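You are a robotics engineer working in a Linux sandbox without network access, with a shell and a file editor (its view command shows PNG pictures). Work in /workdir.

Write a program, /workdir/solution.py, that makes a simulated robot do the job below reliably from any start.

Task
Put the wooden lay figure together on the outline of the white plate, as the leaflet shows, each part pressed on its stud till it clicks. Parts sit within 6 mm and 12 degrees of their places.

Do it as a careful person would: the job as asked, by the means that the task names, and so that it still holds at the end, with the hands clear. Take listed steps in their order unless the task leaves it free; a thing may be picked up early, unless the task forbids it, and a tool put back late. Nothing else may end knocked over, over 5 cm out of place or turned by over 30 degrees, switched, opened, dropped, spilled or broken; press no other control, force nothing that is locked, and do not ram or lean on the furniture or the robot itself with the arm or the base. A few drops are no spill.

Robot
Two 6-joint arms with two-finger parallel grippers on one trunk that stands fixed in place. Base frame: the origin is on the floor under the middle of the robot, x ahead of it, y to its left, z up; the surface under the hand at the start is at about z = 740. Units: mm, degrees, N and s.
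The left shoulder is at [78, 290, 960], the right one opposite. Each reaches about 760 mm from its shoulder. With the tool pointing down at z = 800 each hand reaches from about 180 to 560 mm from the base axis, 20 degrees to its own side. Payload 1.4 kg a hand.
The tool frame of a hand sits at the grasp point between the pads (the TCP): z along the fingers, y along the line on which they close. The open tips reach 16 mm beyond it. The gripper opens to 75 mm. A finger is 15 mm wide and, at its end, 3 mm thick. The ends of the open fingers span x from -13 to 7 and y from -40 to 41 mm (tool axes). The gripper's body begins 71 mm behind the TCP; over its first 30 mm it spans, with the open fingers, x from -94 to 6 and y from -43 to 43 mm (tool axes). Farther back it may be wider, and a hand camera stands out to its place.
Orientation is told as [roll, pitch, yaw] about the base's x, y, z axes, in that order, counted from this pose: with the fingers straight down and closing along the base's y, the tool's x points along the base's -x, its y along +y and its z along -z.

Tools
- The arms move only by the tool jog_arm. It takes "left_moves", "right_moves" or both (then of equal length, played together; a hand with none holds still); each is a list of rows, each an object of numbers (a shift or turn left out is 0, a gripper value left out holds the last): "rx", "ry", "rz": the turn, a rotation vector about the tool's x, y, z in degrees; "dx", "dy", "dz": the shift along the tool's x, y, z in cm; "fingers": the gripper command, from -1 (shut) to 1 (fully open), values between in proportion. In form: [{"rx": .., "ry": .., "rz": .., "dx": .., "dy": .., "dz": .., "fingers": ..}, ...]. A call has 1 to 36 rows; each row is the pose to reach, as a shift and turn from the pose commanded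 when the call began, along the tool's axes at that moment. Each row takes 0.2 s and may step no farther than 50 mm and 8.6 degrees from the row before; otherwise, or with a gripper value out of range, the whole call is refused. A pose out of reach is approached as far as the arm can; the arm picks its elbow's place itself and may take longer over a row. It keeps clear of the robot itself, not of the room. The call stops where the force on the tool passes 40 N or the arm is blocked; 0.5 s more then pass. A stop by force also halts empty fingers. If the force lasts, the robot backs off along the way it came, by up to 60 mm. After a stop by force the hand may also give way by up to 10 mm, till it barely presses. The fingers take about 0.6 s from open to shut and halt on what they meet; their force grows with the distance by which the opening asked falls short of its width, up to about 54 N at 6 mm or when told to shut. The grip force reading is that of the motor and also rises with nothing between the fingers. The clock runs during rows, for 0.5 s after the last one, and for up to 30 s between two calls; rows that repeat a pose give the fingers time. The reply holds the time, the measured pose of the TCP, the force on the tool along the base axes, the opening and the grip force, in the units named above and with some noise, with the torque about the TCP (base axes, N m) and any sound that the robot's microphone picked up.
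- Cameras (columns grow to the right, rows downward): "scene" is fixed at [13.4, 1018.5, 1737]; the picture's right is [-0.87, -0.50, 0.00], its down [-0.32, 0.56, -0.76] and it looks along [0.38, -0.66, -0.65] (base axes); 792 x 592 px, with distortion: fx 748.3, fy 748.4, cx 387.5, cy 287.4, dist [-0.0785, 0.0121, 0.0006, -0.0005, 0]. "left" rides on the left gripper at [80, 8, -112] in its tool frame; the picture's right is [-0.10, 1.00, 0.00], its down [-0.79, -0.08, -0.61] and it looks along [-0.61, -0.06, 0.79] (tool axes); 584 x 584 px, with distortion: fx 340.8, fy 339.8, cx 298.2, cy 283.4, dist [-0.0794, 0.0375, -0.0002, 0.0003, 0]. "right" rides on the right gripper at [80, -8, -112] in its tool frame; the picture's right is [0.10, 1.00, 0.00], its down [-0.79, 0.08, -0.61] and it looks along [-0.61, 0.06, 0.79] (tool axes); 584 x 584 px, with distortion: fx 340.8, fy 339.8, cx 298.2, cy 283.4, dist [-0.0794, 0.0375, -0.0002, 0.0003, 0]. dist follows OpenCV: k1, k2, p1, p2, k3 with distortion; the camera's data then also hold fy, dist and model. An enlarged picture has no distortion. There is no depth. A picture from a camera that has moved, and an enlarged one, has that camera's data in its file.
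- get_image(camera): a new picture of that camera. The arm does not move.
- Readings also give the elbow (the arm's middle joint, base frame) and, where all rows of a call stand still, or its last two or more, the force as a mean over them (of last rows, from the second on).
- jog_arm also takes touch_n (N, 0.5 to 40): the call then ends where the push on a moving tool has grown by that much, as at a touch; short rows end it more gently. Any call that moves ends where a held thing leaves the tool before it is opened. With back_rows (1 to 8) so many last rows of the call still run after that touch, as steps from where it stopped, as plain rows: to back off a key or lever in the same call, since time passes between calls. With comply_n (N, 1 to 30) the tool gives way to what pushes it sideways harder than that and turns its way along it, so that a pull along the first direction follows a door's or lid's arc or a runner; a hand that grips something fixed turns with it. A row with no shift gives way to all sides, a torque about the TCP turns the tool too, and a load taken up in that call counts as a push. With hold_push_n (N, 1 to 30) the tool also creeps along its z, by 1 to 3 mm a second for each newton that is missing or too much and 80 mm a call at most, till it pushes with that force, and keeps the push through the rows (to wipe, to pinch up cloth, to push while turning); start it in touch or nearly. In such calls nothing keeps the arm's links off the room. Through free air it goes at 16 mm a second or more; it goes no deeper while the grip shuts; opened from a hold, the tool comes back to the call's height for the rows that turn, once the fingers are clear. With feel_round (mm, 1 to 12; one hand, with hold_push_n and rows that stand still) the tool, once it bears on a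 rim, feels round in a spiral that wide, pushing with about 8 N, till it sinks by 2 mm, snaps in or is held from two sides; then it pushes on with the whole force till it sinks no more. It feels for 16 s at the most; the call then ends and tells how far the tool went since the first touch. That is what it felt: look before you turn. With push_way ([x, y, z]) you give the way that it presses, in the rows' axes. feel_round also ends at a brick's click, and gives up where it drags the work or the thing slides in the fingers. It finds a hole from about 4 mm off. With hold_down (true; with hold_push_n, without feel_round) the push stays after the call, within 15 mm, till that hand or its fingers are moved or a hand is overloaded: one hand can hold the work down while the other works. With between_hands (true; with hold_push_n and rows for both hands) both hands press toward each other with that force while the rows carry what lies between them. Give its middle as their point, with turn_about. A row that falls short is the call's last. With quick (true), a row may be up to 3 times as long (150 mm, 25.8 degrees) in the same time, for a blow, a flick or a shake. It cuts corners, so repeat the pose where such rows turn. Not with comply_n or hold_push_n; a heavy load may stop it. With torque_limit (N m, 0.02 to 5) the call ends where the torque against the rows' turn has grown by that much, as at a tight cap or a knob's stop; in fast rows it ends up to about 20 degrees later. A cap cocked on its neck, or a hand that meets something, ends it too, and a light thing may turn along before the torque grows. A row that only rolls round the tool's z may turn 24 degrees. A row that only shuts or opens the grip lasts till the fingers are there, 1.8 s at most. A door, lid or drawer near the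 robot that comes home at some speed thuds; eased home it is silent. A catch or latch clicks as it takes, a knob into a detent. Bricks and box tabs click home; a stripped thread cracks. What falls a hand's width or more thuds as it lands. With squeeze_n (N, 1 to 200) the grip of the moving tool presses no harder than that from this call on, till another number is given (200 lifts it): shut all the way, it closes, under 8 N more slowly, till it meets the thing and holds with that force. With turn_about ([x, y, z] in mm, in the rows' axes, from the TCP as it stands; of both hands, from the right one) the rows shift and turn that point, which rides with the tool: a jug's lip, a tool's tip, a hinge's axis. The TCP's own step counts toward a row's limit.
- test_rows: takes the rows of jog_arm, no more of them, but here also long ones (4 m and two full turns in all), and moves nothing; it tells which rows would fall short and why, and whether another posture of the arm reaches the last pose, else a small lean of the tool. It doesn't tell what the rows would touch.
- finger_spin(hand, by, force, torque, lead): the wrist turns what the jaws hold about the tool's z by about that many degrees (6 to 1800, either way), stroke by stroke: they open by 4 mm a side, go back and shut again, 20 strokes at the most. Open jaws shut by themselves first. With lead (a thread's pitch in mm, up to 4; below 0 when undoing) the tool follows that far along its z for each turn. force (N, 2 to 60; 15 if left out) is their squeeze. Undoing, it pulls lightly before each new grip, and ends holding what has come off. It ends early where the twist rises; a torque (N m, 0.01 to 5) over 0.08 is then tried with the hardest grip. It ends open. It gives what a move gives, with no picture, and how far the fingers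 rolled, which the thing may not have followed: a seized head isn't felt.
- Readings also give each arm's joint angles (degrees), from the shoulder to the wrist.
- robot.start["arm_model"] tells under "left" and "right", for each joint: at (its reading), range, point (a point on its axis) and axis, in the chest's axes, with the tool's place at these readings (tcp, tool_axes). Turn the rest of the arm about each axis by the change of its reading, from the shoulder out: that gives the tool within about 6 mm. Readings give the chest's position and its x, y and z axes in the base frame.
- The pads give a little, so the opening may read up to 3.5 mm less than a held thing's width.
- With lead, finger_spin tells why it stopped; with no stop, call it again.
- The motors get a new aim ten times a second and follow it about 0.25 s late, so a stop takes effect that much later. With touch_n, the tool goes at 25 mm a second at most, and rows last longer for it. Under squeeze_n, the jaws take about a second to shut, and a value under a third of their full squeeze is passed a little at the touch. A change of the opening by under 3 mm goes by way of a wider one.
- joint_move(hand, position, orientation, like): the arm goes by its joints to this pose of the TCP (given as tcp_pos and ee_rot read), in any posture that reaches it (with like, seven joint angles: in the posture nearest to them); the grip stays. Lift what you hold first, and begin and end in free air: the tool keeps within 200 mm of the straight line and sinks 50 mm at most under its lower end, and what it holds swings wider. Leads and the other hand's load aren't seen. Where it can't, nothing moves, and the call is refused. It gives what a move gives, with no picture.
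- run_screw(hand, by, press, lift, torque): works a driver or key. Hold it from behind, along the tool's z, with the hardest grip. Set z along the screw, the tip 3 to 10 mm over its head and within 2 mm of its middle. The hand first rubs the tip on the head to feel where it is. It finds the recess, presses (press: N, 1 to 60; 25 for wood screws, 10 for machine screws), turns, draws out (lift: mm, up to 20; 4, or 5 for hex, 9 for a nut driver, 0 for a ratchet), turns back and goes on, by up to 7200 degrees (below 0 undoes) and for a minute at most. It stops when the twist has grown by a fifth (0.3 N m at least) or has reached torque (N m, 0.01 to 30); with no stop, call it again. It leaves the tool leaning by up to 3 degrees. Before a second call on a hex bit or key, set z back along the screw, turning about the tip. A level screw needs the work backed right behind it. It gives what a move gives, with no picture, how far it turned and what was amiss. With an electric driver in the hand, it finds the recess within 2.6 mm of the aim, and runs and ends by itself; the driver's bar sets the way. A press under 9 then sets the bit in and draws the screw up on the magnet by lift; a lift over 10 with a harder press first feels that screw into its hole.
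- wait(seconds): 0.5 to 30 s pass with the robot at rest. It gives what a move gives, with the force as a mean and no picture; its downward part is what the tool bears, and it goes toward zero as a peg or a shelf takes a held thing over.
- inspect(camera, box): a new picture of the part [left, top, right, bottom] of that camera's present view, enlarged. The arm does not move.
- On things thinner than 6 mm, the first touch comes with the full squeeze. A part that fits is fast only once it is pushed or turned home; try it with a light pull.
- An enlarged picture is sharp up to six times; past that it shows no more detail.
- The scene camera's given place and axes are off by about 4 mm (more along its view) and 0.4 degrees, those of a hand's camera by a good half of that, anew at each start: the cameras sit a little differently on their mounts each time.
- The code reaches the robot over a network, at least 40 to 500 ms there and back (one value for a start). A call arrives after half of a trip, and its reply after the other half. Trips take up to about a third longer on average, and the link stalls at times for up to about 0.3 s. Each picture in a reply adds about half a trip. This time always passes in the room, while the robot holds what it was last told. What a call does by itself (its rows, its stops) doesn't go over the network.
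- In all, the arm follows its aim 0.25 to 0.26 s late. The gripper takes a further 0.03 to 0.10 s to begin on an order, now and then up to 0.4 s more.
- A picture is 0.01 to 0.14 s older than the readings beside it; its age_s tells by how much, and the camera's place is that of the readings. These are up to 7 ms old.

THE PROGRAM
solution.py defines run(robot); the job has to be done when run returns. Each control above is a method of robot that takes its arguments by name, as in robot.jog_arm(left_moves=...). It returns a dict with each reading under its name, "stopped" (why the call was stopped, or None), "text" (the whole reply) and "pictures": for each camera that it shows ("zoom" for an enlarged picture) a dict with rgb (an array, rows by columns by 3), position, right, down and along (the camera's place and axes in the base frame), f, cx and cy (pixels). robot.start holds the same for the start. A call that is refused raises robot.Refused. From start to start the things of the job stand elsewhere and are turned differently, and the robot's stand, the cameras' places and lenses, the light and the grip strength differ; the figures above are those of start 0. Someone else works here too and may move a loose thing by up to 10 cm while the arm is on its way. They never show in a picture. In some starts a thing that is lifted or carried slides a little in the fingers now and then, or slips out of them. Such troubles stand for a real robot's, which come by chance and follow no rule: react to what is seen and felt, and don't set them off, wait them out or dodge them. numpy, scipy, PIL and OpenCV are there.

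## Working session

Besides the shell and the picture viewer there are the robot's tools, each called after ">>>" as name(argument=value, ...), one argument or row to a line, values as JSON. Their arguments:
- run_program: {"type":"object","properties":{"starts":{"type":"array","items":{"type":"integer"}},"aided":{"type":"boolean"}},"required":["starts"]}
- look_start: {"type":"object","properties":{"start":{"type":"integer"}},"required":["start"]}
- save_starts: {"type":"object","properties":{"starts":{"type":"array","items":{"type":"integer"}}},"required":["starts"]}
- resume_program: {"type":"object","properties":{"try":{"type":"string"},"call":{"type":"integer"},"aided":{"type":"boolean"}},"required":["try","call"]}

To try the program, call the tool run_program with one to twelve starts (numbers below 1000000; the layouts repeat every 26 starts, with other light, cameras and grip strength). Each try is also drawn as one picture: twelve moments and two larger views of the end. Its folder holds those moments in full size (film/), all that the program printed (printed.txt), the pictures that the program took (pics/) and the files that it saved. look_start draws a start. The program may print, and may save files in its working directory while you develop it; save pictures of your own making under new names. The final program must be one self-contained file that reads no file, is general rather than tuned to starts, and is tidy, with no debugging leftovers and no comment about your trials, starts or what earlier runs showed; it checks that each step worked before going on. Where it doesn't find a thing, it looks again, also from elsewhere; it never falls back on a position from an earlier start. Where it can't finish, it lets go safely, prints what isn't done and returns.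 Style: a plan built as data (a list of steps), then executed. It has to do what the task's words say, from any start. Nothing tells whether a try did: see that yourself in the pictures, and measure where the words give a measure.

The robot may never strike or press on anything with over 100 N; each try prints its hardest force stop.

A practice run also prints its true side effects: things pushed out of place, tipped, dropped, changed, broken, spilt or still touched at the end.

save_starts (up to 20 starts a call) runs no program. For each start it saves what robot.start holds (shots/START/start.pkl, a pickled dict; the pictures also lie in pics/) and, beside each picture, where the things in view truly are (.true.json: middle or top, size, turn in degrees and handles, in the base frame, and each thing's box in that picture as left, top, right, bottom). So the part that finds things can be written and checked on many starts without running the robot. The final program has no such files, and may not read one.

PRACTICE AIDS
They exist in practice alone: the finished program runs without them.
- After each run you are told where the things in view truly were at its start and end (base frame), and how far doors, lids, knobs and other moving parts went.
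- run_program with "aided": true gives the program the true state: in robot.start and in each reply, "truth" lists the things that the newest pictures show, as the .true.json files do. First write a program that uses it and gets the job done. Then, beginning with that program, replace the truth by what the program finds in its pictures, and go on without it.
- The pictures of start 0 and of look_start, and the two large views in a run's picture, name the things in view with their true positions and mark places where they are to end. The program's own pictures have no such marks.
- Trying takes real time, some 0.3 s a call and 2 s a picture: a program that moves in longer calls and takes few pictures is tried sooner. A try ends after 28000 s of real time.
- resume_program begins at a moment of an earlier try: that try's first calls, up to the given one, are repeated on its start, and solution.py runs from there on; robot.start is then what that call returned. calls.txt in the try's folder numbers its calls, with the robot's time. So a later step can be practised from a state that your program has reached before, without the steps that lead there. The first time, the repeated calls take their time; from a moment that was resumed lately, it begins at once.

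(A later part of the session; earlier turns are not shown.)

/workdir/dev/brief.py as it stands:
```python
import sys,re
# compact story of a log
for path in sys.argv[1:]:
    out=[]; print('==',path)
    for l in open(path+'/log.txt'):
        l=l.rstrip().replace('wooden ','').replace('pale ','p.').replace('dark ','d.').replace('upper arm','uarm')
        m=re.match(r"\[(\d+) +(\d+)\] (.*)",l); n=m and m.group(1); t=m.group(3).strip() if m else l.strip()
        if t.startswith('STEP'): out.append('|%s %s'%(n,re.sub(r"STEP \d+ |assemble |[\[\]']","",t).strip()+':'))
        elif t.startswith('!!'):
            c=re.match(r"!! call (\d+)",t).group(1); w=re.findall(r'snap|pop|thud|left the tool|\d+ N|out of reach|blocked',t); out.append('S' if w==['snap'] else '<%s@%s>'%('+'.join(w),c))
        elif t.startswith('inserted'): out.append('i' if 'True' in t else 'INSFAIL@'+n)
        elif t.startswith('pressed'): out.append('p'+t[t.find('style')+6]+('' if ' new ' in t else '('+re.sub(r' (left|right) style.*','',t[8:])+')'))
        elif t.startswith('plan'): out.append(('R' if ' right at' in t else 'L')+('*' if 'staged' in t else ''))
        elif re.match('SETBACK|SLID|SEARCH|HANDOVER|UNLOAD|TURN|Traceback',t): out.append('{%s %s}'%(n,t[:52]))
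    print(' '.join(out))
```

```bash
cd /workdir; python dev/brief.py runs/040_start75 runs/040_start79 runs/040_start87 | cut -c1-3000; python dev/brief.py runs/040_start77 | cut -c1-4500
```

```text
== runs/040_start75
|0 look_round: |69 clear_the_way: R* R* L* R* L* L* L* |164 pull_plate: |178 pelvis: {189 SEARCH pelvis [ 747. -358.  749.]} {194 SLID pelvis [ 759. -345.  749.] to [ 759. -359.  751} {204 SEARCH pelvis [ 752. -350.  751.]} {209 SLID pelvis [ 759. -359.  751.] to [ 755. -342.  751} {219 SEARCH pelvis [ 745. -360.  751.]} {224 SLID pelvis [ 755. -342.  751.] to [ 749. -358.  751} {224 SETBACK there is no way to grasp the pelvis} {224 SETBACK there is no way to grasp the pelvis} {224 SETBACK there is no way to grasp the pelvis} {224 SETBACK there is no way to grasp the pelvis} {224 SETBACK there is no way to grasp the pelvis} {224 SETBACK there is no way to grasp the pelvis}
== runs/040_start79
|0 look_round: |66 clear_the_way: R* R* {82 SEARCH d.foot [ 350. -160.  756.]} R* R* |115 pull_plate: |126 pelvis: R i S p1 |151 waist: R S i |176 chest: L* L i <snap+pop@234> p1 p1(waist) p1(chest) S p1(waist) |270 neck: L* L i S p1 |314 head: L* L i S p1 |362 d.thigh: R i S p1 |392 p.thigh: L* R <left the tool@416> {416 SETBACK the right arm was stopped on its way} {416 SEARCH p.thigh [ 442. -166.  749.]} {420 SETBACK the p.thigh slipped out of the fingers} R i S p1 |447 d.shin: R {475 SEARCH d.shin [ 510. -257.  767.]} i S p1 |487 p.shin: R* {494 HANDOVER p.shin} R i S p1 |546 d.foot: R i S p1 |574 p.foot: L* {584 HANDOVER p.foot} i S p1 |621 d.uarm: R* L S <pop@657> i S p1(chest) |676 p.uarm: L i <pop+snap@712> p1 p1(chest) S p1(waist) |739 d.forearm: R <pop+pop@765> i S p1 p1(d.uarm) S p1(waist) <snap+pop@816> p1(chest) S p1(waist) |838 p.forearm: L i S p1 |871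 d.hand: {871 SETBACK there is no way to grasp the d.hand} {871 SETBACK there is no way to grasp the d.hand} {871 SETBACK there is no way to grasp the d.hand} {871 SETBACK there is no way to grasp the d.hand} {871 SETBACK there is no way to grasp the d.hand} {871 SETBACK there is no way to grasp the d.hand}
== runs/040_start87
|0 look_round: {82 SEARCH p.foot [584.  47. 758.]} |87 clear_the_way: R* L* L* L* |141 pull_plate: |153 pelvis: R* L i S p1 |202 waist: R* L i S p1 |244 chest: L* L i <snap+pop@281> p1 S p1(waist) |295 neck: L i S p1 |324 head: L* L i S p1 |369 d.thigh: R i S p1 |400 p.thigh: L* R i S p1 |448 d.shin: R {474 SEARCH d.shin [508. -92. 767.]} i S p1 |485 p.shin: L {493 SEARCH p.shin [517. 409. 749.]} <left the tool@494> {498 SETBACK the p.shin slipped out of the fingers} L i S p1 |526 d.foot: R {529 SEARCH d.foot [336. -31. 749.]} L* R i S p1 |578 p.foot: L* {586 HANDOVER p.foot} {586 SETBACK the p.foot can't be passed to the other hand} R i S p1 |623 d.uarm: R* L i S p1 |669 p.uarm: L {671 SEARCH p.uarm [342. 359. 755.]} L i S p1 |703 d.forearm: R* {711 HANDOVER d.forearm} L i S p1 |759 p.forearm: L i S p1 |787 d.hand: L i S p1 |819 p.hand: L i S p1 |847 red bag: R* <thud@856> {856 SEARCH red bag [ 396. -494.  749.]} <left the tool@857> {962 SETBACK the red bag is not to be found} {962 SEARCH red bag [462.  50. 758.]} {1066 SETBACK the red bag is not to be found} {1066 SEARCH red bag [462.  50. 758.]} {1168 SETBACK the red bag is not to be found} {1168 SEARCH red bag [462.  50. 758.]} {1270 SETBACK the red bag is not to be found} {1270 SEARCH red bag [462.  50. 758.]} {1370 SETBACK the red bag is not to be found} {1370 SEARCH red bag [462.  50. 758.]} {1474 SETBACK the red bag is not to be found}
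== runs/040_start77
|0 look_round: |63 clear_the_way: R* R* R* R* R* <thud@126> <left the tool@128> R* R* |159 pull_plate: |171 pelvis: R i S p1 |205 waist: R* R i S p1 |247 chest: L i <snap+pop@275> p1 S p1(waist) |289 neck: L i S p1 |320 head: L i S p1 |349 d.thigh: R i S p1 |380 p.thigh: R i S p1 |409 d.shin: R {415 SEARCH d.shin [ 565. -425.  749.]} <left the tool@416> {420 SETBACK the d.shin slipped out of the fingers} R i S p1 |447 p.shin: R i S p1 |476 d.foot: R <left the tool@484> {486 SETBACK the d.foot doesn't show in the hand} R {488 SEARCH d.foot [325. -73. 749.]} {623 SETBACK the d.foot is not to be found} {623 SEARCH d.foot [ 459. -107.  758.]} R i p1 p1 p1(d.shin) p1(waist) p1(chest) p1(d.shin) p1(waist) p1(chest) p1(neck) p1(pelvis) p1(head) p1(d.thigh) p1(p.thigh) p1(p.shin) p1 p1(neck) p1(pelvis) p1(head) p1(d.thigh) p1(p.thigh) p1(p.shin) p1 |999 p.foot: L* R i S p1 p1 p1(p.shin) p1(waist) p1(chest) p1(p.shin) p1(waist) p1(chest) p1(neck) p1(pelvis) p1(head) p1(d.thigh) p1(p.thigh) p1(d.shin) p1(d.foot) p1 p1(neck) p1(pelvis) p1(head) p1(d.thigh) p1(p.thigh) p1(d.shin) p1(d.foot) p1 |1292 d.uarm: L {1300 SEARCH d.uarm [426. 189. 749.]} <left the tool@1301> {1305 SETBACK the d.uarm slipped out of the fingers} L i S p1 |1334 p.uarm: L i S p1 |1369 d.forearm: R i S p1 |1400 p.forearm: R i S p1 |1429 d.hand: R* {1437 SETBACK the grasp on the d.hand missed} R* {1439 SEARCH d.hand [ 325. -126.  750.]} {1569 SETBACK the d.hand is not to be found} {1569 SEARCH d.hand [ 461. -108.  758.]} R* {1586 HANDOVER d.hand} {1608 SEARCH d.hand [387.  72. 766.]} R <pop@1628> <pop@1640> INSFAIL@1648 R i p1 p1 p1(d.forearm) S p1(waist) <pop+snap@1724> p1(chest) S p1(waist) <pop@1739> <pop@1740> p1(d.forearm) S p1(waist) <snap+pop@1760> p1(chest) S p1(waist) p1(d.uarm) p1(neck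) p1(chest) p1(waist) p1(pelvis) p1(head) <pop@1840> <pop@1841> p1(d.uarm) p1(chest) S p1(waist) <pop@1869> p1(chest) S p1(waist) p1(waist) S p1(neck) p1(chest) p1(pelvis) p1(head) p1(d.thigh) p1(p.thigh) p1(d.shin) p1(p.shin) p1(d.foot) p1(p.foot) p1(p.uarm) p1(p.forearm) p1(d.hand) <pop@2029> p1(d.forearm) p1(waist) <snap+pop@2045> p1(chest) S p1(waist) p1(d.uarm) p1(chest) p1(waist) <pop@2089> p1(d.uarm) p1(chest) S p1(waist) <pop@2114> p1(chest) S p1(waist) p1(waist) p1(chest) p1(d.thigh) p1(p.thigh) p1(d.shin) p1(p.shin) p1(d.foot) p1(p.foot) p1(p.uarm) p1(p.forearm) <pop@2238> p1(d.hand) S p1(waist) <pop@2255> p1(chest) S p1(waist) <pop@2272> p1(d.forearm) p1(waist) <snap+pop@2289> p1(chest) S p1(waist) p1(d.uarm) p1(chest) p1(waist) <pop@2339> <pop@2341> p1(d.forearm) S p1(waist) <snap+pop@2354> p1(chest) S p1(waist) p1(d.uarm) p1(chest) p1(waist) <pop@2402> p1(d.hand) S p1(waist) p1(chest) <pop@2429> p1(d.forearm) p1(waist) <snap+pop@2446> p1(chest) S p1(waist) p1(d.uarm) p1(chest) p1(waist) <pop@2498> p1(d.forearm) p1(waist) <snap+pop@2516> p1(chest) S p1(waist) p1(d.uarm) p1(chest) p1(waist) p1(d.hand) <pop@2575> <pop@2577> p1(d.uarm) p1(chest) S p1(waist) <pop@2603> p1(chest) S p1(waist) p1(waist) p1(chest) <pop@2641> p1(d.forearm) p1(waist) <snap+pop@2657> p1(chest) S p1(waist) p1(d.uarm) p1(chest) p1(waist) <pop@2712> p1(d.hand) p1(waist) <snap+pop@2727> p1(chest) S p1(waist) <pop@2745> p1(d.forearm) p1(waist) <snap+pop@2763> p1(chest) S p1(waist) p1(d.uarm) p1(chest) p1(waist) <pop@2810> <pop@2813> p1(d.forearm) S p1(waist) <snap+pop@2825> p1(chest) S p1(waist) {2835 SETBACK a joint that popped open doesn't click again} <pop@2841> <pop@2844> p1(d.forearm) S p1(waist) <snap+pop@2860> p1(chest) S p1(waist) p1(d.uarm) p1(chest) p1(waist) <pop@2905> p1(d.forearm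) p1(waist) <pop+snap@2923> p1(chest) S p1(waist) p1(d.uarm) <snap+pop@2945> p1(neck) p1(chest) S p1(waist) p1(pelvis) p1(head) <pop@2993> p1(chest) S p1(waist) p1(waist) p1(chest) p1(neck) p1(d.thigh) p1(p.thigh) p1(d.shin) p1(p.shin) p1(d.foot) p1(p.foot) p1(p.uarm) p1(p.forearm) p1(d.hand) <pop@3130> p1(d.uarm) S p1(chest) p1(waist) p1(chest) p1(pelvis) p1(head) p1(waist) <pop@3209> p1(d.forearm) p1(waist) S p1(chest) p1(d.uarm) <pop@3250> p1(neck) p1(chest) S p1(waist) <pop@3274> <snap+pop@3275> p1(chest) S p1(waist) p1(waist) p1(chest) p1(neck) <pop@3327> p1(d.uarm) p1(chest) S p1(waist) <pop@3354> p1(chest) S p1(waist) p1(waist) p1(neck) p1(chest) p1(d.thigh) p1(p.thigh) p1(d.shin) p1(p.shin) p1(d.foot) p1(p.foot) p1(p.uarm) p1(p.forearm) <pop@3495> p1(d.hand) p1(waist) S p1(chest) <pop@3521> <pop@3523> p1(d.forearm) S p1(waist) <pop+snap@3537> p1(chest) S p1(waist) p1(d.uarm) p1(chest) p1(waist)
```

```bash
cd /workdir; cat src/i_world.py src/g_sight.py
```

```text
# ------------------------------------------------------------------------------- keeping track of the things

CARRY_HEIGHT = PLATE_TOP + 40  # of the lowest point of the gripper and its load
FARTHEST = 770.  # from a shoulder, that a part can be fetched from
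FLAT, ASLANT, IN_HAND = (1, 1, 8, 5, 5, 2), (10, 10, 10, 5, 5, 3), (5, 5, 5, 3, 3, 3)  # how freely a fit may move a part


class Setback(Exception):
    """A move didn't come off; a fresh look may mend it."""


@dataclass
class Load:
    part: Part
    tool: np.ndarray  # in the part's frame
    width: float  # between the fingers
    seat_cost: float

    def at(self, arm):
        return arm.tool @ inv(self.tool)


class World:
    """The arms, and what is known of the plate and the parts."""

    def __init__(self, robot):
        self.robot, self.belief, self.sounds = robot, Belief(), []
        self.arms = [Arm(robot, hand, self.belief, self.sounds) for hand in SIDE]
        self.bench = self.busy = None
        self.loose = {}  # poses of the loose parts
        self.placed = {}  # poses of the parts of the figure, in the plate's frame
        self.load = None  # in the busy hand

    @property
    def plate(self):
        return self.belief.plate

    def things(self, but=None):
        poses = {name: self.plate @ T for name, T in self.placed.items()} | self.loose
        return [(PARTS[name], T) for name, T in poses.items() if name != but]

    def relief(self, but=None):
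        return relief_of(self.bench, self.plate, [(PLATE, self.plate)] + self.things(but))

    def arm_near(self, point):
        return self.arms[int(point[1] < 0)]

    def travel(self, arm, goal, opening=None):
        """Goes up, across and down to the goal, with the other arm out of the way."""
        if self.busy not in (None, arm):
            self.park(self.busy)
        self.busy = arm
        if arm.slack(goal) < -1:
            raise Setback(f"a place is out of the {arm.hand} arm's reach")
        points = gripper_points(FULL_OPENING)
        if self.load:
            points = np.vstack([points, apply(inv(self.load.tool), self.load.part.corners[::10])])
        clear = max([CARRY_HEIGHT] + [apply(T, part.corners)[:, 2].max() + 15 for part, T in self.things()])

        def lowest(T):
            return apply(T, points)[:, 2].min()

        def at_height(T, height):
            moved = shifted(T, Z * (max(height, clear) - lowest(T)))
            return moved if lowest(T) < clear or arm.slack(moved) > 3 else T

        start, end = (at_height(T, lowest(T)) for T in (arm.tool, goal))
        across = arm.swing(start, end)
        shares = np.linspace(0, 1, len(across) + 1)[1:]
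        heights = lowest(start) + shares * (lowest(end) - lowest(start))
        relief, routes = relief_of(self.bench, self.plate, []) if self.bench else None, []
        for back in range(0, 200, 30):  # bowed towards the robot as far as it takes to pass the leaflet
            path = np.array([at_height(shifted(T, -back * np.sin(np.pi * s) * X), h) for T, s, h in zip(across, shares, heights)])
            near = relief.room(apply(path[:-1], points)) < len(ROOMS) - 1 if relief else False
            routes.append((np.sum(near + 2 * (arm.slack(path[:-1]) < -2)), back, path))
            if not np.any(near):
                break
        path = min(routes)[2]
        rise = [start, start] if gap(start, arm.tool)[0] > 3 else []
        fall = [end, goal] if gap(end, goal)[0] > 3 else []
        if arm.line(*rise, *path, *fall, pace=46, opening=opening, after=len(rise)):
            return
        if self.load or "left the tool" not in arm.reply["text"]:
            raise Setback(f"the {arm.hand} arm was stopped on its way")
        self.travel(arm, goal, opening)

    def park(self, arm):
        self.busy = arm
        self.travel(arm, pose(DOWN, [250, 450 * SIDE[arm.hand], 960]))
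        self.busy = None

    def sight_plate(self, arm, view, reach, doubt=0., bare_first=False):
        """Learns from where plate and figure, or else the bare plate, show in the view, up to reach mm from where they should."""
        plate, bare = self.plate, [(PLATE, HERE)]
        ways = [(bare + [(PARTS[name], T) for name, T in self.placed.items()], [(PARTS[name], T) for name, T in self.loose.items()])]
        if self.placed:
            ways.insert(0 if bare_first else 1, (bare, self.things()))
        sigma, pixels = (4, 4, 4, 12, 12, 12), reach * view.f / max(view.T[2, 3] - PLATE_TOP, 80)
        for group, others in ways:
            options = dict(pivot=apply(inv(plate), arm.tool[:3, 3]), others=others)
            fits = [view.fit(group, plate, sigma, (12, 8, 6, 4, 3, 2), **options)] if reach <= 8 else []
            if not fits or fits[0].share < .68:
                fits.append(view.search(group, plate, sigma, np.clip(pixels, 24, 130), **options))
            fit = max(fits, key=lambda f: f.share)
            if fit.share > .55 and fit.seen > 120:
                self.belief.place_plate(plate, doubt)
                arm.sight_plate(fit)
                view.T = arm.tool @ arm.camera
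                return True
        return False

    def facing(self):
        """The yaw at which a hand's picture shows the plate's long side level."""
        return (heading(self.plate) + 180) % 180 - 90

    def view_from_above(self, point, distance, arm=None, row=125):
        arm = arm or self.arm_near(point)
        self.travel(arm, arm.viewpoint(point, distance, self.facing(), row), None if self.load else FULL_OPENING)
        return arm

    def find_plate(self):
        def scene():
            height, width = self.robot.start["pictures"]["scene"]["rgb"].shape[:2]
            return View(self.robot.inspect(camera="scene", box=[0, 0, width, height])["pictures"]["zoom"])

        views = [scene()]
        for arm in self.arms:
            self.park(arm)
        fit = fit_plate(views + [scene()], (.01, .01, 3, 8, 8, .01))
        self.belief.place_plate(fit.T)
        for arm in self.arms:
            if fit.share < .4:
                self.travel(arm, arm.viewpoint(np.array([560, 60 * SIDE[arm.hand], PLATE_TOP]), 430, 0, 170))
                fit = fit_plate([arm.look()], (5, 5, 5, 20, 20, 20))
                self.belief.place_plate(fit.T, 25)
        if fit.share < .4:
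            raise Setback("the plate is not to be seen")

    def calibrate(self, arm):
        """Looks at the plate from a few places to learn how the arm's readings are off."""
        side, found, sightings = SIDE[arm.hand] * Y, False, 0
        for offset, distance, yaw in ((60, 300, 0), (130, 220, -30), (0, 230, -10), (90, 380, 10)):
            target = self.plate[:3, 3] + offset * side - 30 * X
            self.travel(arm, arm.viewpoint(target, distance, self.facing() + yaw * SIDE[arm.hand], 190), FULL_OPENING)
            found = found or arm.find_fingers()
            sightings += self.sight_plate(arm, arm.look(np.array([.1, 0, .9, .8]) * arm.lens[2]), 10 if sightings else 55)
            if found and sightings >= 2:
                return
        if sightings < 2:
            raise Setback(f"the {arm.hand} hand doesn't see the plate")

    def lookouts(self):
        """Arms and points to look at that cover the table round the plate."""
        middle = self.bench.frame[:3, 3] if self.bench else self.plate[:3, 3]
        return [(arm, middle + [ahead, aside * SIDE[arm.hand], -9]) for arm in self.arms
                for ahead, aside in ((-190, 60), (-190, 340), (30, 340))]

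    def overview(self, arm, point, distance=430):
        self.view_from_above(point, distance, arm)
        self.sight_plate(arm, arm.look_at(apply(self.plate, np.c_[PLATE_CORNERS, np.zeros(4)]), 0), 6)
        return arm.look()

    def survey(self):
        """Finds the board and all the loose parts."""
        views = [self.overview(arm, point) for arm, point in self.lookouts()]
        self.bench = self.bench or Bench(views, self.plate)
        self.loose = {}
        names = [name for name in PARTS if name not in self.placed]
        records, done = [], []
        for spot in sorted((spot for view in views for spot in self.spots_in(view)), key=lambda s: (self.remote(s), s[1])):
            if len(self.loose) == len(names):
                break
            if any(norm(spot - other) < 14 for other in done) or any(
                    norm(apply(T, part.corners)[:, :2] - spot[:2], axis=1).min() < 13 for part, T in self.things()):
                continue
            done.append(spot)
            records.append(self.study(spot, names))
            scores = np.array([[record[n].score if n in record else 0 for n in names] for record in records])
            self.loose = {names[j]: records[i][names[j]].T for i, j in zip(*linear_sum_assignment(scores, maximize=True))
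                          if scores[i, j] > 0}

    def remote(self, point):
        """Whether a point lies well behind the board, among the things that have no part in the job."""
        return self.bench.outside(point, self.plate)[0] > 65 and apply(inv(self.bench.frame), point)[1] > self.bench.high[1] + 65

    def spots_in(self, view, split=False):
        spots = unexplained(view, self.bench, self.plate, self.things(), split)
        return [spot for spot in spots if norm(np.abs(spot[:2]) - [60, 300]) < FARTHEST]

    def study(self, spot, names):
        """Looks closely at a spot and gives the fits of those of the named parts that may be what lies there."""
        arm = self.busy
        if arm:
            f, centre, size = arm.lens
            camera = arm.tool @ arm.camera
            local, ray = apply(inv(camera), spot), spot - camera[:3, 3]
            column, row = (local[:2] / local[2] * f + centre) / size
            room = 50 * f / local[2] / size
        if not arm or not (room < column < 1 - room and room < row < .43 - room / 2 and unit(ray)[2] < -.72 and norm(ray) < 500):
            arm = self.view_from_above(spot + [0, 70, 0], 370)
        view = arm.look_at(spot + ring((0, 0), 62, 0, 8), 0)
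        found = []
        for least, crowded in ((WARM, False), (2 * WARM, False), (WARM, True)):  # wood casts a faint warm glow on the plate
            found.append(Patch(view, spot, self.bench, self.plate, self.things(), least, crowded).recognise(names))
            if any(fit.share > .6 and fit.score > .7 for fit in found[-1].values()):
                break
        fits, stricter = max(found, key=lambda fits: max((fit.score for fit in fits.values()), default=0)), .08 * self.remote(spot)
        return {name: fit for name, fit in fits.items() if fit.score > .6 + stricter and fit.share > .45 + stricter}

    def search(self, name, near):
        """Looks for a part that isn't where it was: near a point first, then everywhere."""
        self.loose.pop(name, None)
        lookouts = [(None, near, 330), (None, near - 60 * X, 450)] + [(*lookout, 430) for lookout in self.lookouts()]
        for split in (False, True):
            tried = []
            for arm, point, distance in lookouts:
                view = self.overview(arm or self.arm_near(point), point, distance)
                spots = [s for s in self.spots_in(view, split) if not self.remote(s) or norm(s - near) < 110]
                for spot in sorted(spots, key=lambda s: norm(s - near)):
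                    if sum(norm(spot - other) < 18 for other in tried) < 2:
                        tried.append(spot)
                        self.identify(spot)
                        if name in self.loose:
                            return
            if split:
                self.survey()
                if name in self.loose:
                    return
        raise Setback(f"the {name} is not to be found")

    def identify(self, spot):
        """Takes note of the loose part at a spot, be it one that is missing or one that was moved there."""
        fits = self.study(spot, [name for name in PARTS if name not in self.placed])
        name = max(fits, key=lambda n: fits[n].score + .08 * (n not in self.loose), default=None)
        if name and (name not in self.loose or fits[name].score > .72):
            self.loose[name] = fits[name].T

    def refit(self, view, name, T, reach):
        """The pose of a part that should lie within reach mm of T, or None."""
        part = PARTS[name]
        flat = tilt(T) < 4 and self.bench.flat_under(apply(T, part.corners), self.plate, 1)
        if flat:
            T = level_pose(*T[:2, 3], self.bench.level(T[:3, 3], self.plate), heading(T))
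        pixels = reach * view.f / norm(T[:3, 3] - view.T[:3, 3])
        fit = view.search([(part, HERE)], T, FLAT if flat else ASLANT, min(pixels, 90), .62, others=self.things(name))
        return fit.T if fit.share > .48 and fit.seen > 40 else None

    def refit_load(self, arm, view):
        """Measures how the part sits in the hand, and keeps it from being taken for something behind it."""
        part, grasp = self.load.part, self.load.tool
        tool, pivot = view.T @ inv(arm.camera), apply(grasp, 10 * Z)
        T, group = tool @ inv(grasp), [(part, HERE)]

        def fitted(start, coarse=()):
            return view.fit(group, start, IN_HAND, (*coarse, 4, 3, 2, 2), pivot=pivot)

        def better(fit, other):
            return other if other.share > fit.share + .04 else fit

        fit = better(fitted(T), fitted(T, (12, 8, 6, 4)))
        turns = [0 * X] + [angle * axis for angle in (12, -12, 25, -25, 42, -42) for axis in (tool[:3, 1], T[:3, 0], T[:3, 2])]
        for k, way in enumerate(turns):
            if fit.share > (.58 if k else .66):
                break
            start = turned_about(apply(T, pivot), turn(way)) @ T
            fit = better(fit, fitted(view.search(group, start, np.multiply(IN_HAND, 2), 40, .66, pivot=pivot).T))
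        if fit.share > .5:
            self.load.tool = inv(fit.T) @ tool
        view.blind.append((part, inv(self.load.tool @ arm.camera)))
        return fit.share > .5


# ------------------------------------------------------------------------------------------ finding the parts

UPRIGHT = [(0, 0)]
ASKEW = [(28, 0), (-28, 0), (0, 20), (0, -20), (90, 0), (-90, 0), (140, 0), (-140, 0), (180, 0)]  # roll and pitch


def unexplained(view, bench, plate, known, split=False):
    """The middles of warm patches of a part's size that none of the known things accounts for."""
    xs, ys = np.arange(bench.low[0] - 260, bench.high[0] + 260, 1.5), np.arange(bench.edge - 15, bench.high[1] + 130, 1.5)
    grid = bench.grid(xs, ys, BOARD_TOP + 6)
    taken = bench.clutter(view, plate) | view.painted([p for shape, T in known for p in shape.pieces(T, 3)])
    warmth = from_above(view, np.where(taken, np.nan, view.warmth()), grid)
    if np.isnan(warmth).all():
        return []
    warm = (warmth - np.nanpercentile(warmth, 40) > WARM).astype(np.uint8)
    warm = cv2.morphologyEx(cv2.morphologyEx(warm, cv2.MORPH_CLOSE, disc(2)), cv2.MORPH_OPEN, disc(1))
    warm = cv2.morphologyEx(warm | cv2.morphologyEx(warm, cv2.MORPH_CLOSE, disc(7)) & np.isnan(warmth), cv2.MORPH_OPEN, disc(2))
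    if split:
        bulk = cv2.dilate(cv2.morphologyEx(warm, cv2.MORPH_OPEN, disc(12)), disc(2))
        warm = cv2.morphologyEx(warm & ~bulk, cv2.MORPH_OPEN, disc(3))
    count, labels, stats, middles = cv2.connectedComponentsWithStats(warm)
    return [grid[int(middles[i, 1]), int(middles[i, 0])] for i in range(1, count)
            if 110 < stats[i, 4] * 1.5 ** 2 < 7500 and stats[i, 2:4].max() * 1.5 < 190]


class Patch:
    """A warm patch in an enlarged picture, at about a pixel to the mm, and the parts that it could be."""

    def __init__(self, view, spot, bench, plate, known, least, crowded):
        """least: how warm a pixel of it is; crowded: whether other things may have merged with the part."""
        self.view, self.bench, self.plate, self.known = view, bench, plate, known
        self.scale = apply(inv(view.T), spot)[2] / view.f
        vague = bench.clutter(view, plate) | view.blocked() | view.painted([p for s, T in known for p in s.pieces(T, 1)])
        chroma = self.shrunk(-np.diff(view.tone, axis=2))
        self.vague = self.shrunk(vague.astype(np.float32)) > .3
        if not self.vague.all():
            chroma -= np.percentile(chroma[~self.vague], 35, axis=0)
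        warm = (chroma @ WARMTH > least) & ~self.vague
        warm = cv2.morphologyEx(warm.astype(np.uint8), cv2.MORPH_CLOSE, disc(2))
        warm = cv2.morphologyEx(warm, cv2.MORPH_OPEN, disc(2))
        bridged = warm | (cv2.morphologyEx(warm, cv2.MORPH_CLOSE, disc(8)) & self.vague)
        count, labels = cv2.connectedComponents(bridged)
        rows, columns = np.nonzero(warm)
        away = norm(np.c_[columns, rows] - view.project(spot) * self.scale, axis=1)
        self.area = 0
        if (away < 30).any():
            votes = np.bincount(labels[rows, columns], np.exp(-away / 8), count)
            self.own = (labels == votes.argmax()) & (away.min() < 30) & (bridged > 0)
            self.own &= norm(np.stack(np.indices(warm.shape)[::-1], -1) - view.project(spot) * self.scale, axis=-1) < 75
            self.area = self.own.sum()
            self.image = np.where(self.own, 1, np.where(self.vague, .35, 0)).astype(np.float32)
            self.points = view.on_level(np.argwhere(self.own)[:, ::-1] / self.scale, spot[2])
            red, yellow = np.median(chroma[self.own & (warm > 0)], axis=0)
            hue = np.degrees(np.arctan2(yellow, red))
            self.colours = [c for c, fits in (("red", red > .55), ("dark", hue < 46 and red < .7), ("pale", hue > 38)) if fits]
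            self.crowded = crowded or self.area > 3500
            self.spot = spot if self.crowded else self.points.mean(0)

    def shrunk(self, picture):
        return cv2.resize(picture, None, fx=self.scale, fy=self.scale, interpolation=cv2.INTER_AREA)

    def match(self, part, T, slide):
        """How well the part's silhouette fits the patch, and its pose where it fits best."""
        pixels = [self.view.project(p) * self.scale for p in part.pieces(T)]
        low, high = np.vstack(pixels).min(0).astype(int) - 6, np.vstack(pixels).max(0).astype(int) + 7
        inside = np.zeros((high - low)[::-1], np.uint8)
        for piece in pixels:
            cv2.fillConvexPoly(inside, cv2.convexHull(((piece - low - .5) * 8).astype(np.int32)), 1, shift=3)
        around = cv2.dilate(inside, disc(4)) - inside
        stencil = inside * (1 / inside.sum() + .5 / max(self.area, inside.sum())) - around / around.sum()
        window = cv2.warpAffine(self.image, np.c_[np.eye(2), slide - low], tuple(high - low + 2 * slide), borderValue=.35)
        _, score, _, at = cv2.minMaxLoc(cv2.matchTemplate(window, stencil.astype(np.float32), cv2.TM_CCORR))
        middle = apply(T, part.middle)
        aim = self.view.on_level(self.view.project(middle) + (np.array(at) - slide) / self.scale, middle[2])
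        return score / 1.5, shifted(T, aim - middle)

    def placed(self, part, R, middle):
        """The part at rest in this attitude, where the line of sight to that middle puts it."""
        T = pose(R, middle - R @ part.middle)
        for _ in range(2):
            height = apply(self.bench.rested(part, T, self.plate), part.middle)[2]
            T = pose(R, self.view.on_level(self.view.project(middle), height) - R @ part.middle)
        return T

    def guesses(self, parts, attitudes):
        spreads, axes = np.linalg.eigh(np.cov(self.points[:, :2].T))
        axis, length = np.degrees(np.arctan2(axes[1, 1], axes[0, 1])), np.ptp(self.points[:, :2] @ axes[:, 1])
        slim = spreads[1] > 2.6 * spreads[0] and not self.crowded
        angles = axis + (np.add.outer([0, 180], [-12, 0, 12]).ravel() if slim else np.arange(0, 360, 20))
        found = []
        for part in parts:
            if length < 1.5 * part.radius - 22:
                continue
            for roll, pitch in attitudes:
                R = turn(pitch * Y) @ turn(roll * X)
                middle = apply(self.placed(part, R, self.spot), part.middle)
                poses = pose(turn(np.outer(angles, Z)) @ R)
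                tries = [self.match(part, shifted(T, middle - apply(T, part.middle)), 34 if self.crowded else 14) for T in poses]
                for k in np.argsort([-score for score, _ in tries])[:2]:
                    found.append((tries[k][0], part, tries[k][1], (roll, pitch) == (0, 0)))
        return sorted(found, key=lambda f: -f[0])

    def refined(self, part, T, upright):
        middle = apply(T, part.middle)
        _, T = max((self.match(part, turned_about(middle, turn(a * Z)) @ T, 4) for a in (-8, -4, 0, 4, 8)), key=lambda m: m[0])
        T = self.placed(part, T[:3, :3], apply(T, part.middle))
        flat = upright and self.bench.flat_under(apply(T, part.corners), self.plate, 2)
        fit = self.view.fit([(part, HERE)], T, (1, 1, 10, 6, 6, 2) if flat else (14, 14, 14, 6, 6, 3),
                            (16, 12, 8, 6, 4, 4, 3, 2, 2), others=self.known)
        fit.score = (fit.share + self.match(part, fit.T, 0)[0]) / 2
        return fit

    def recognise(self, names):
        """The best fit of each likely part."""
        parts = [PARTS[name] for name in names if self.area > 150 and PARTS[name].colour in self.colours]
        fits = {}
        for attitudes, most in ((UPRIGHT, 5), (ASKEW, 9)) if parts else ():
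            guesses = self.guesses(parts, attitudes)
            for score, part, T, upright in guesses[:most]:
                if score > max(guesses[0][0] - .15, .4):
                    fit = self.refined(part, T, upright)
                    if part.name not in fits or fit.score > fits[part.name].score:
                        fits[part.name] = fit
            if any(fit.share > .72 and fit.score > .78 for fit in fits.values()):
                break
        return fits
```

```bash
cd /workdir; ls runs/040_start75 runs/040_start75/film; sed -n '/STEP 3 /,$p' runs/040_start75/log.txt | cut -c1-250 | head -50; ls runs/040_start75/dbg | tail; cat runs/036_start23/printed.txt | head
```

```text
runs/040_start75:
calls.txt
ck
dbg
film
film.png
fits.pkl
log.txt
pics
printed.txt
solution.py

runs/040_start75/film:
00_0s.png
01_28s.png
02_44s.png
03_71s.png
04_90s.png
05_119s.png
06_143s.png
07_180s.png
08_213s.png
09_265s.png
10_318s.png
11_401s.png
[178  281] STEP 3 assemble ['wooden pelvis']
[181  303]    refit wooden pelvis 0.66/445 [ 0.2 -0.5  0.   0.4 -0.4 -0.4]
[189  325]  SEARCH wooden pelvis [ 747. -358.  749.]
[191  327]    sight r False 0.00/0 [0. 0. 0. 0. 0. 0.]
[194  342]    study [ 753. -358.  755.] [('wooden pelvis', 0.55, 0.75, 0)]
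[194  342]  SLID wooden pelvis [ 759. -345.  749.] to [ 759. -359.  751.] tilt 0 hd 30 at [-23.5   0.   10. ] way [-10.  -17.3   0. ] tip [ 766.7 -306.5  747.3] z [ 81.  15. -57.]
[196  348]    refit wooden pelvis 0.65/329 [ 0.5  0.1 -0.1  0.8 -0.1 -1.9]
[204  356]  SEARCH wooden pelvis [ 752. -350.  751.]
[206  359]    sight r False 0.00/0 [0. 0. 0. 0. 0. 0.]
[209  378]    study [ 750. -341.  755.] [('wooden pelvis', 0.58, 0.76, 1)]
[209  378]  SLID wooden pelvis [ 759. -359.  751.] to [ 755. -342.  751.] tilt 1 hd 42 at [-23.5   0.   10. ] way [-10.   17.3   0. ] tip [ 744.1 -375.   751.2] z [ 70.  11. -71.]
[211  385]    refit wooden pelvis 0.69/474 [ 1.4  0.6  0.2  2.5 -1.5 -2.5]
[219  391]  SEARCH wooden pelvis [ 745. -360.  751.]
[221  394]    sight r False 0.00/0 [0. 0. 0. 0. 0. 0.]
[224  406]    study [ 744. -355.  755.] [('wooden pelvis', 0.56, 0.74, 1)]
[224  406]  SLID wooden pelvis [ 755. -342.  751.] to [ 749. -358.  751.] tilt 1 hd 44 at [-2.5  0.  10. ] way [-10.  -17.3   0. ] tip [ 775.9 -306.1  753.9] z [ 80.  16. -57.]
[224  407] SETBACK there is no way to grasp the wooden pelvis
[224  409] SETBACK there is no way to grasp the wooden pelvis
[224  410] SETBACK there is no way to grasp the wooden pelvis
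[224  412] SETBACK there is no way to grasp the wooden pelvis
[224  413] SETBACK there is no way to grasp the wooden pelvis
[224  413] SETBACK there is no way to grasp the wooden pelvis
[226  419]    sight r True 0.75/3324 [ 0.1 -0.1  0.2  2.2 -1.1  0.7]
[241  437]    sight r True 0.97/2798 [ 0.1 -0.  -0.3  3.7  1.2 -0.5]
0153_refit_pale_thigh.jpg
0158_load_pale_thigh.jpg
0160_load_pale_thigh.jpg
0164_refit_pale_thigh.jpg
0181_refit_wooden_pelvis.jpg
0191_sight.jpg
0196_refit_wooden_pelvis.jpg
0206_sight.jpg
0211_refit_wooden_pelvis.jpg
0221_sight.jpg
18 of 18 parts are on their studs; 0 of them didn't click.
```

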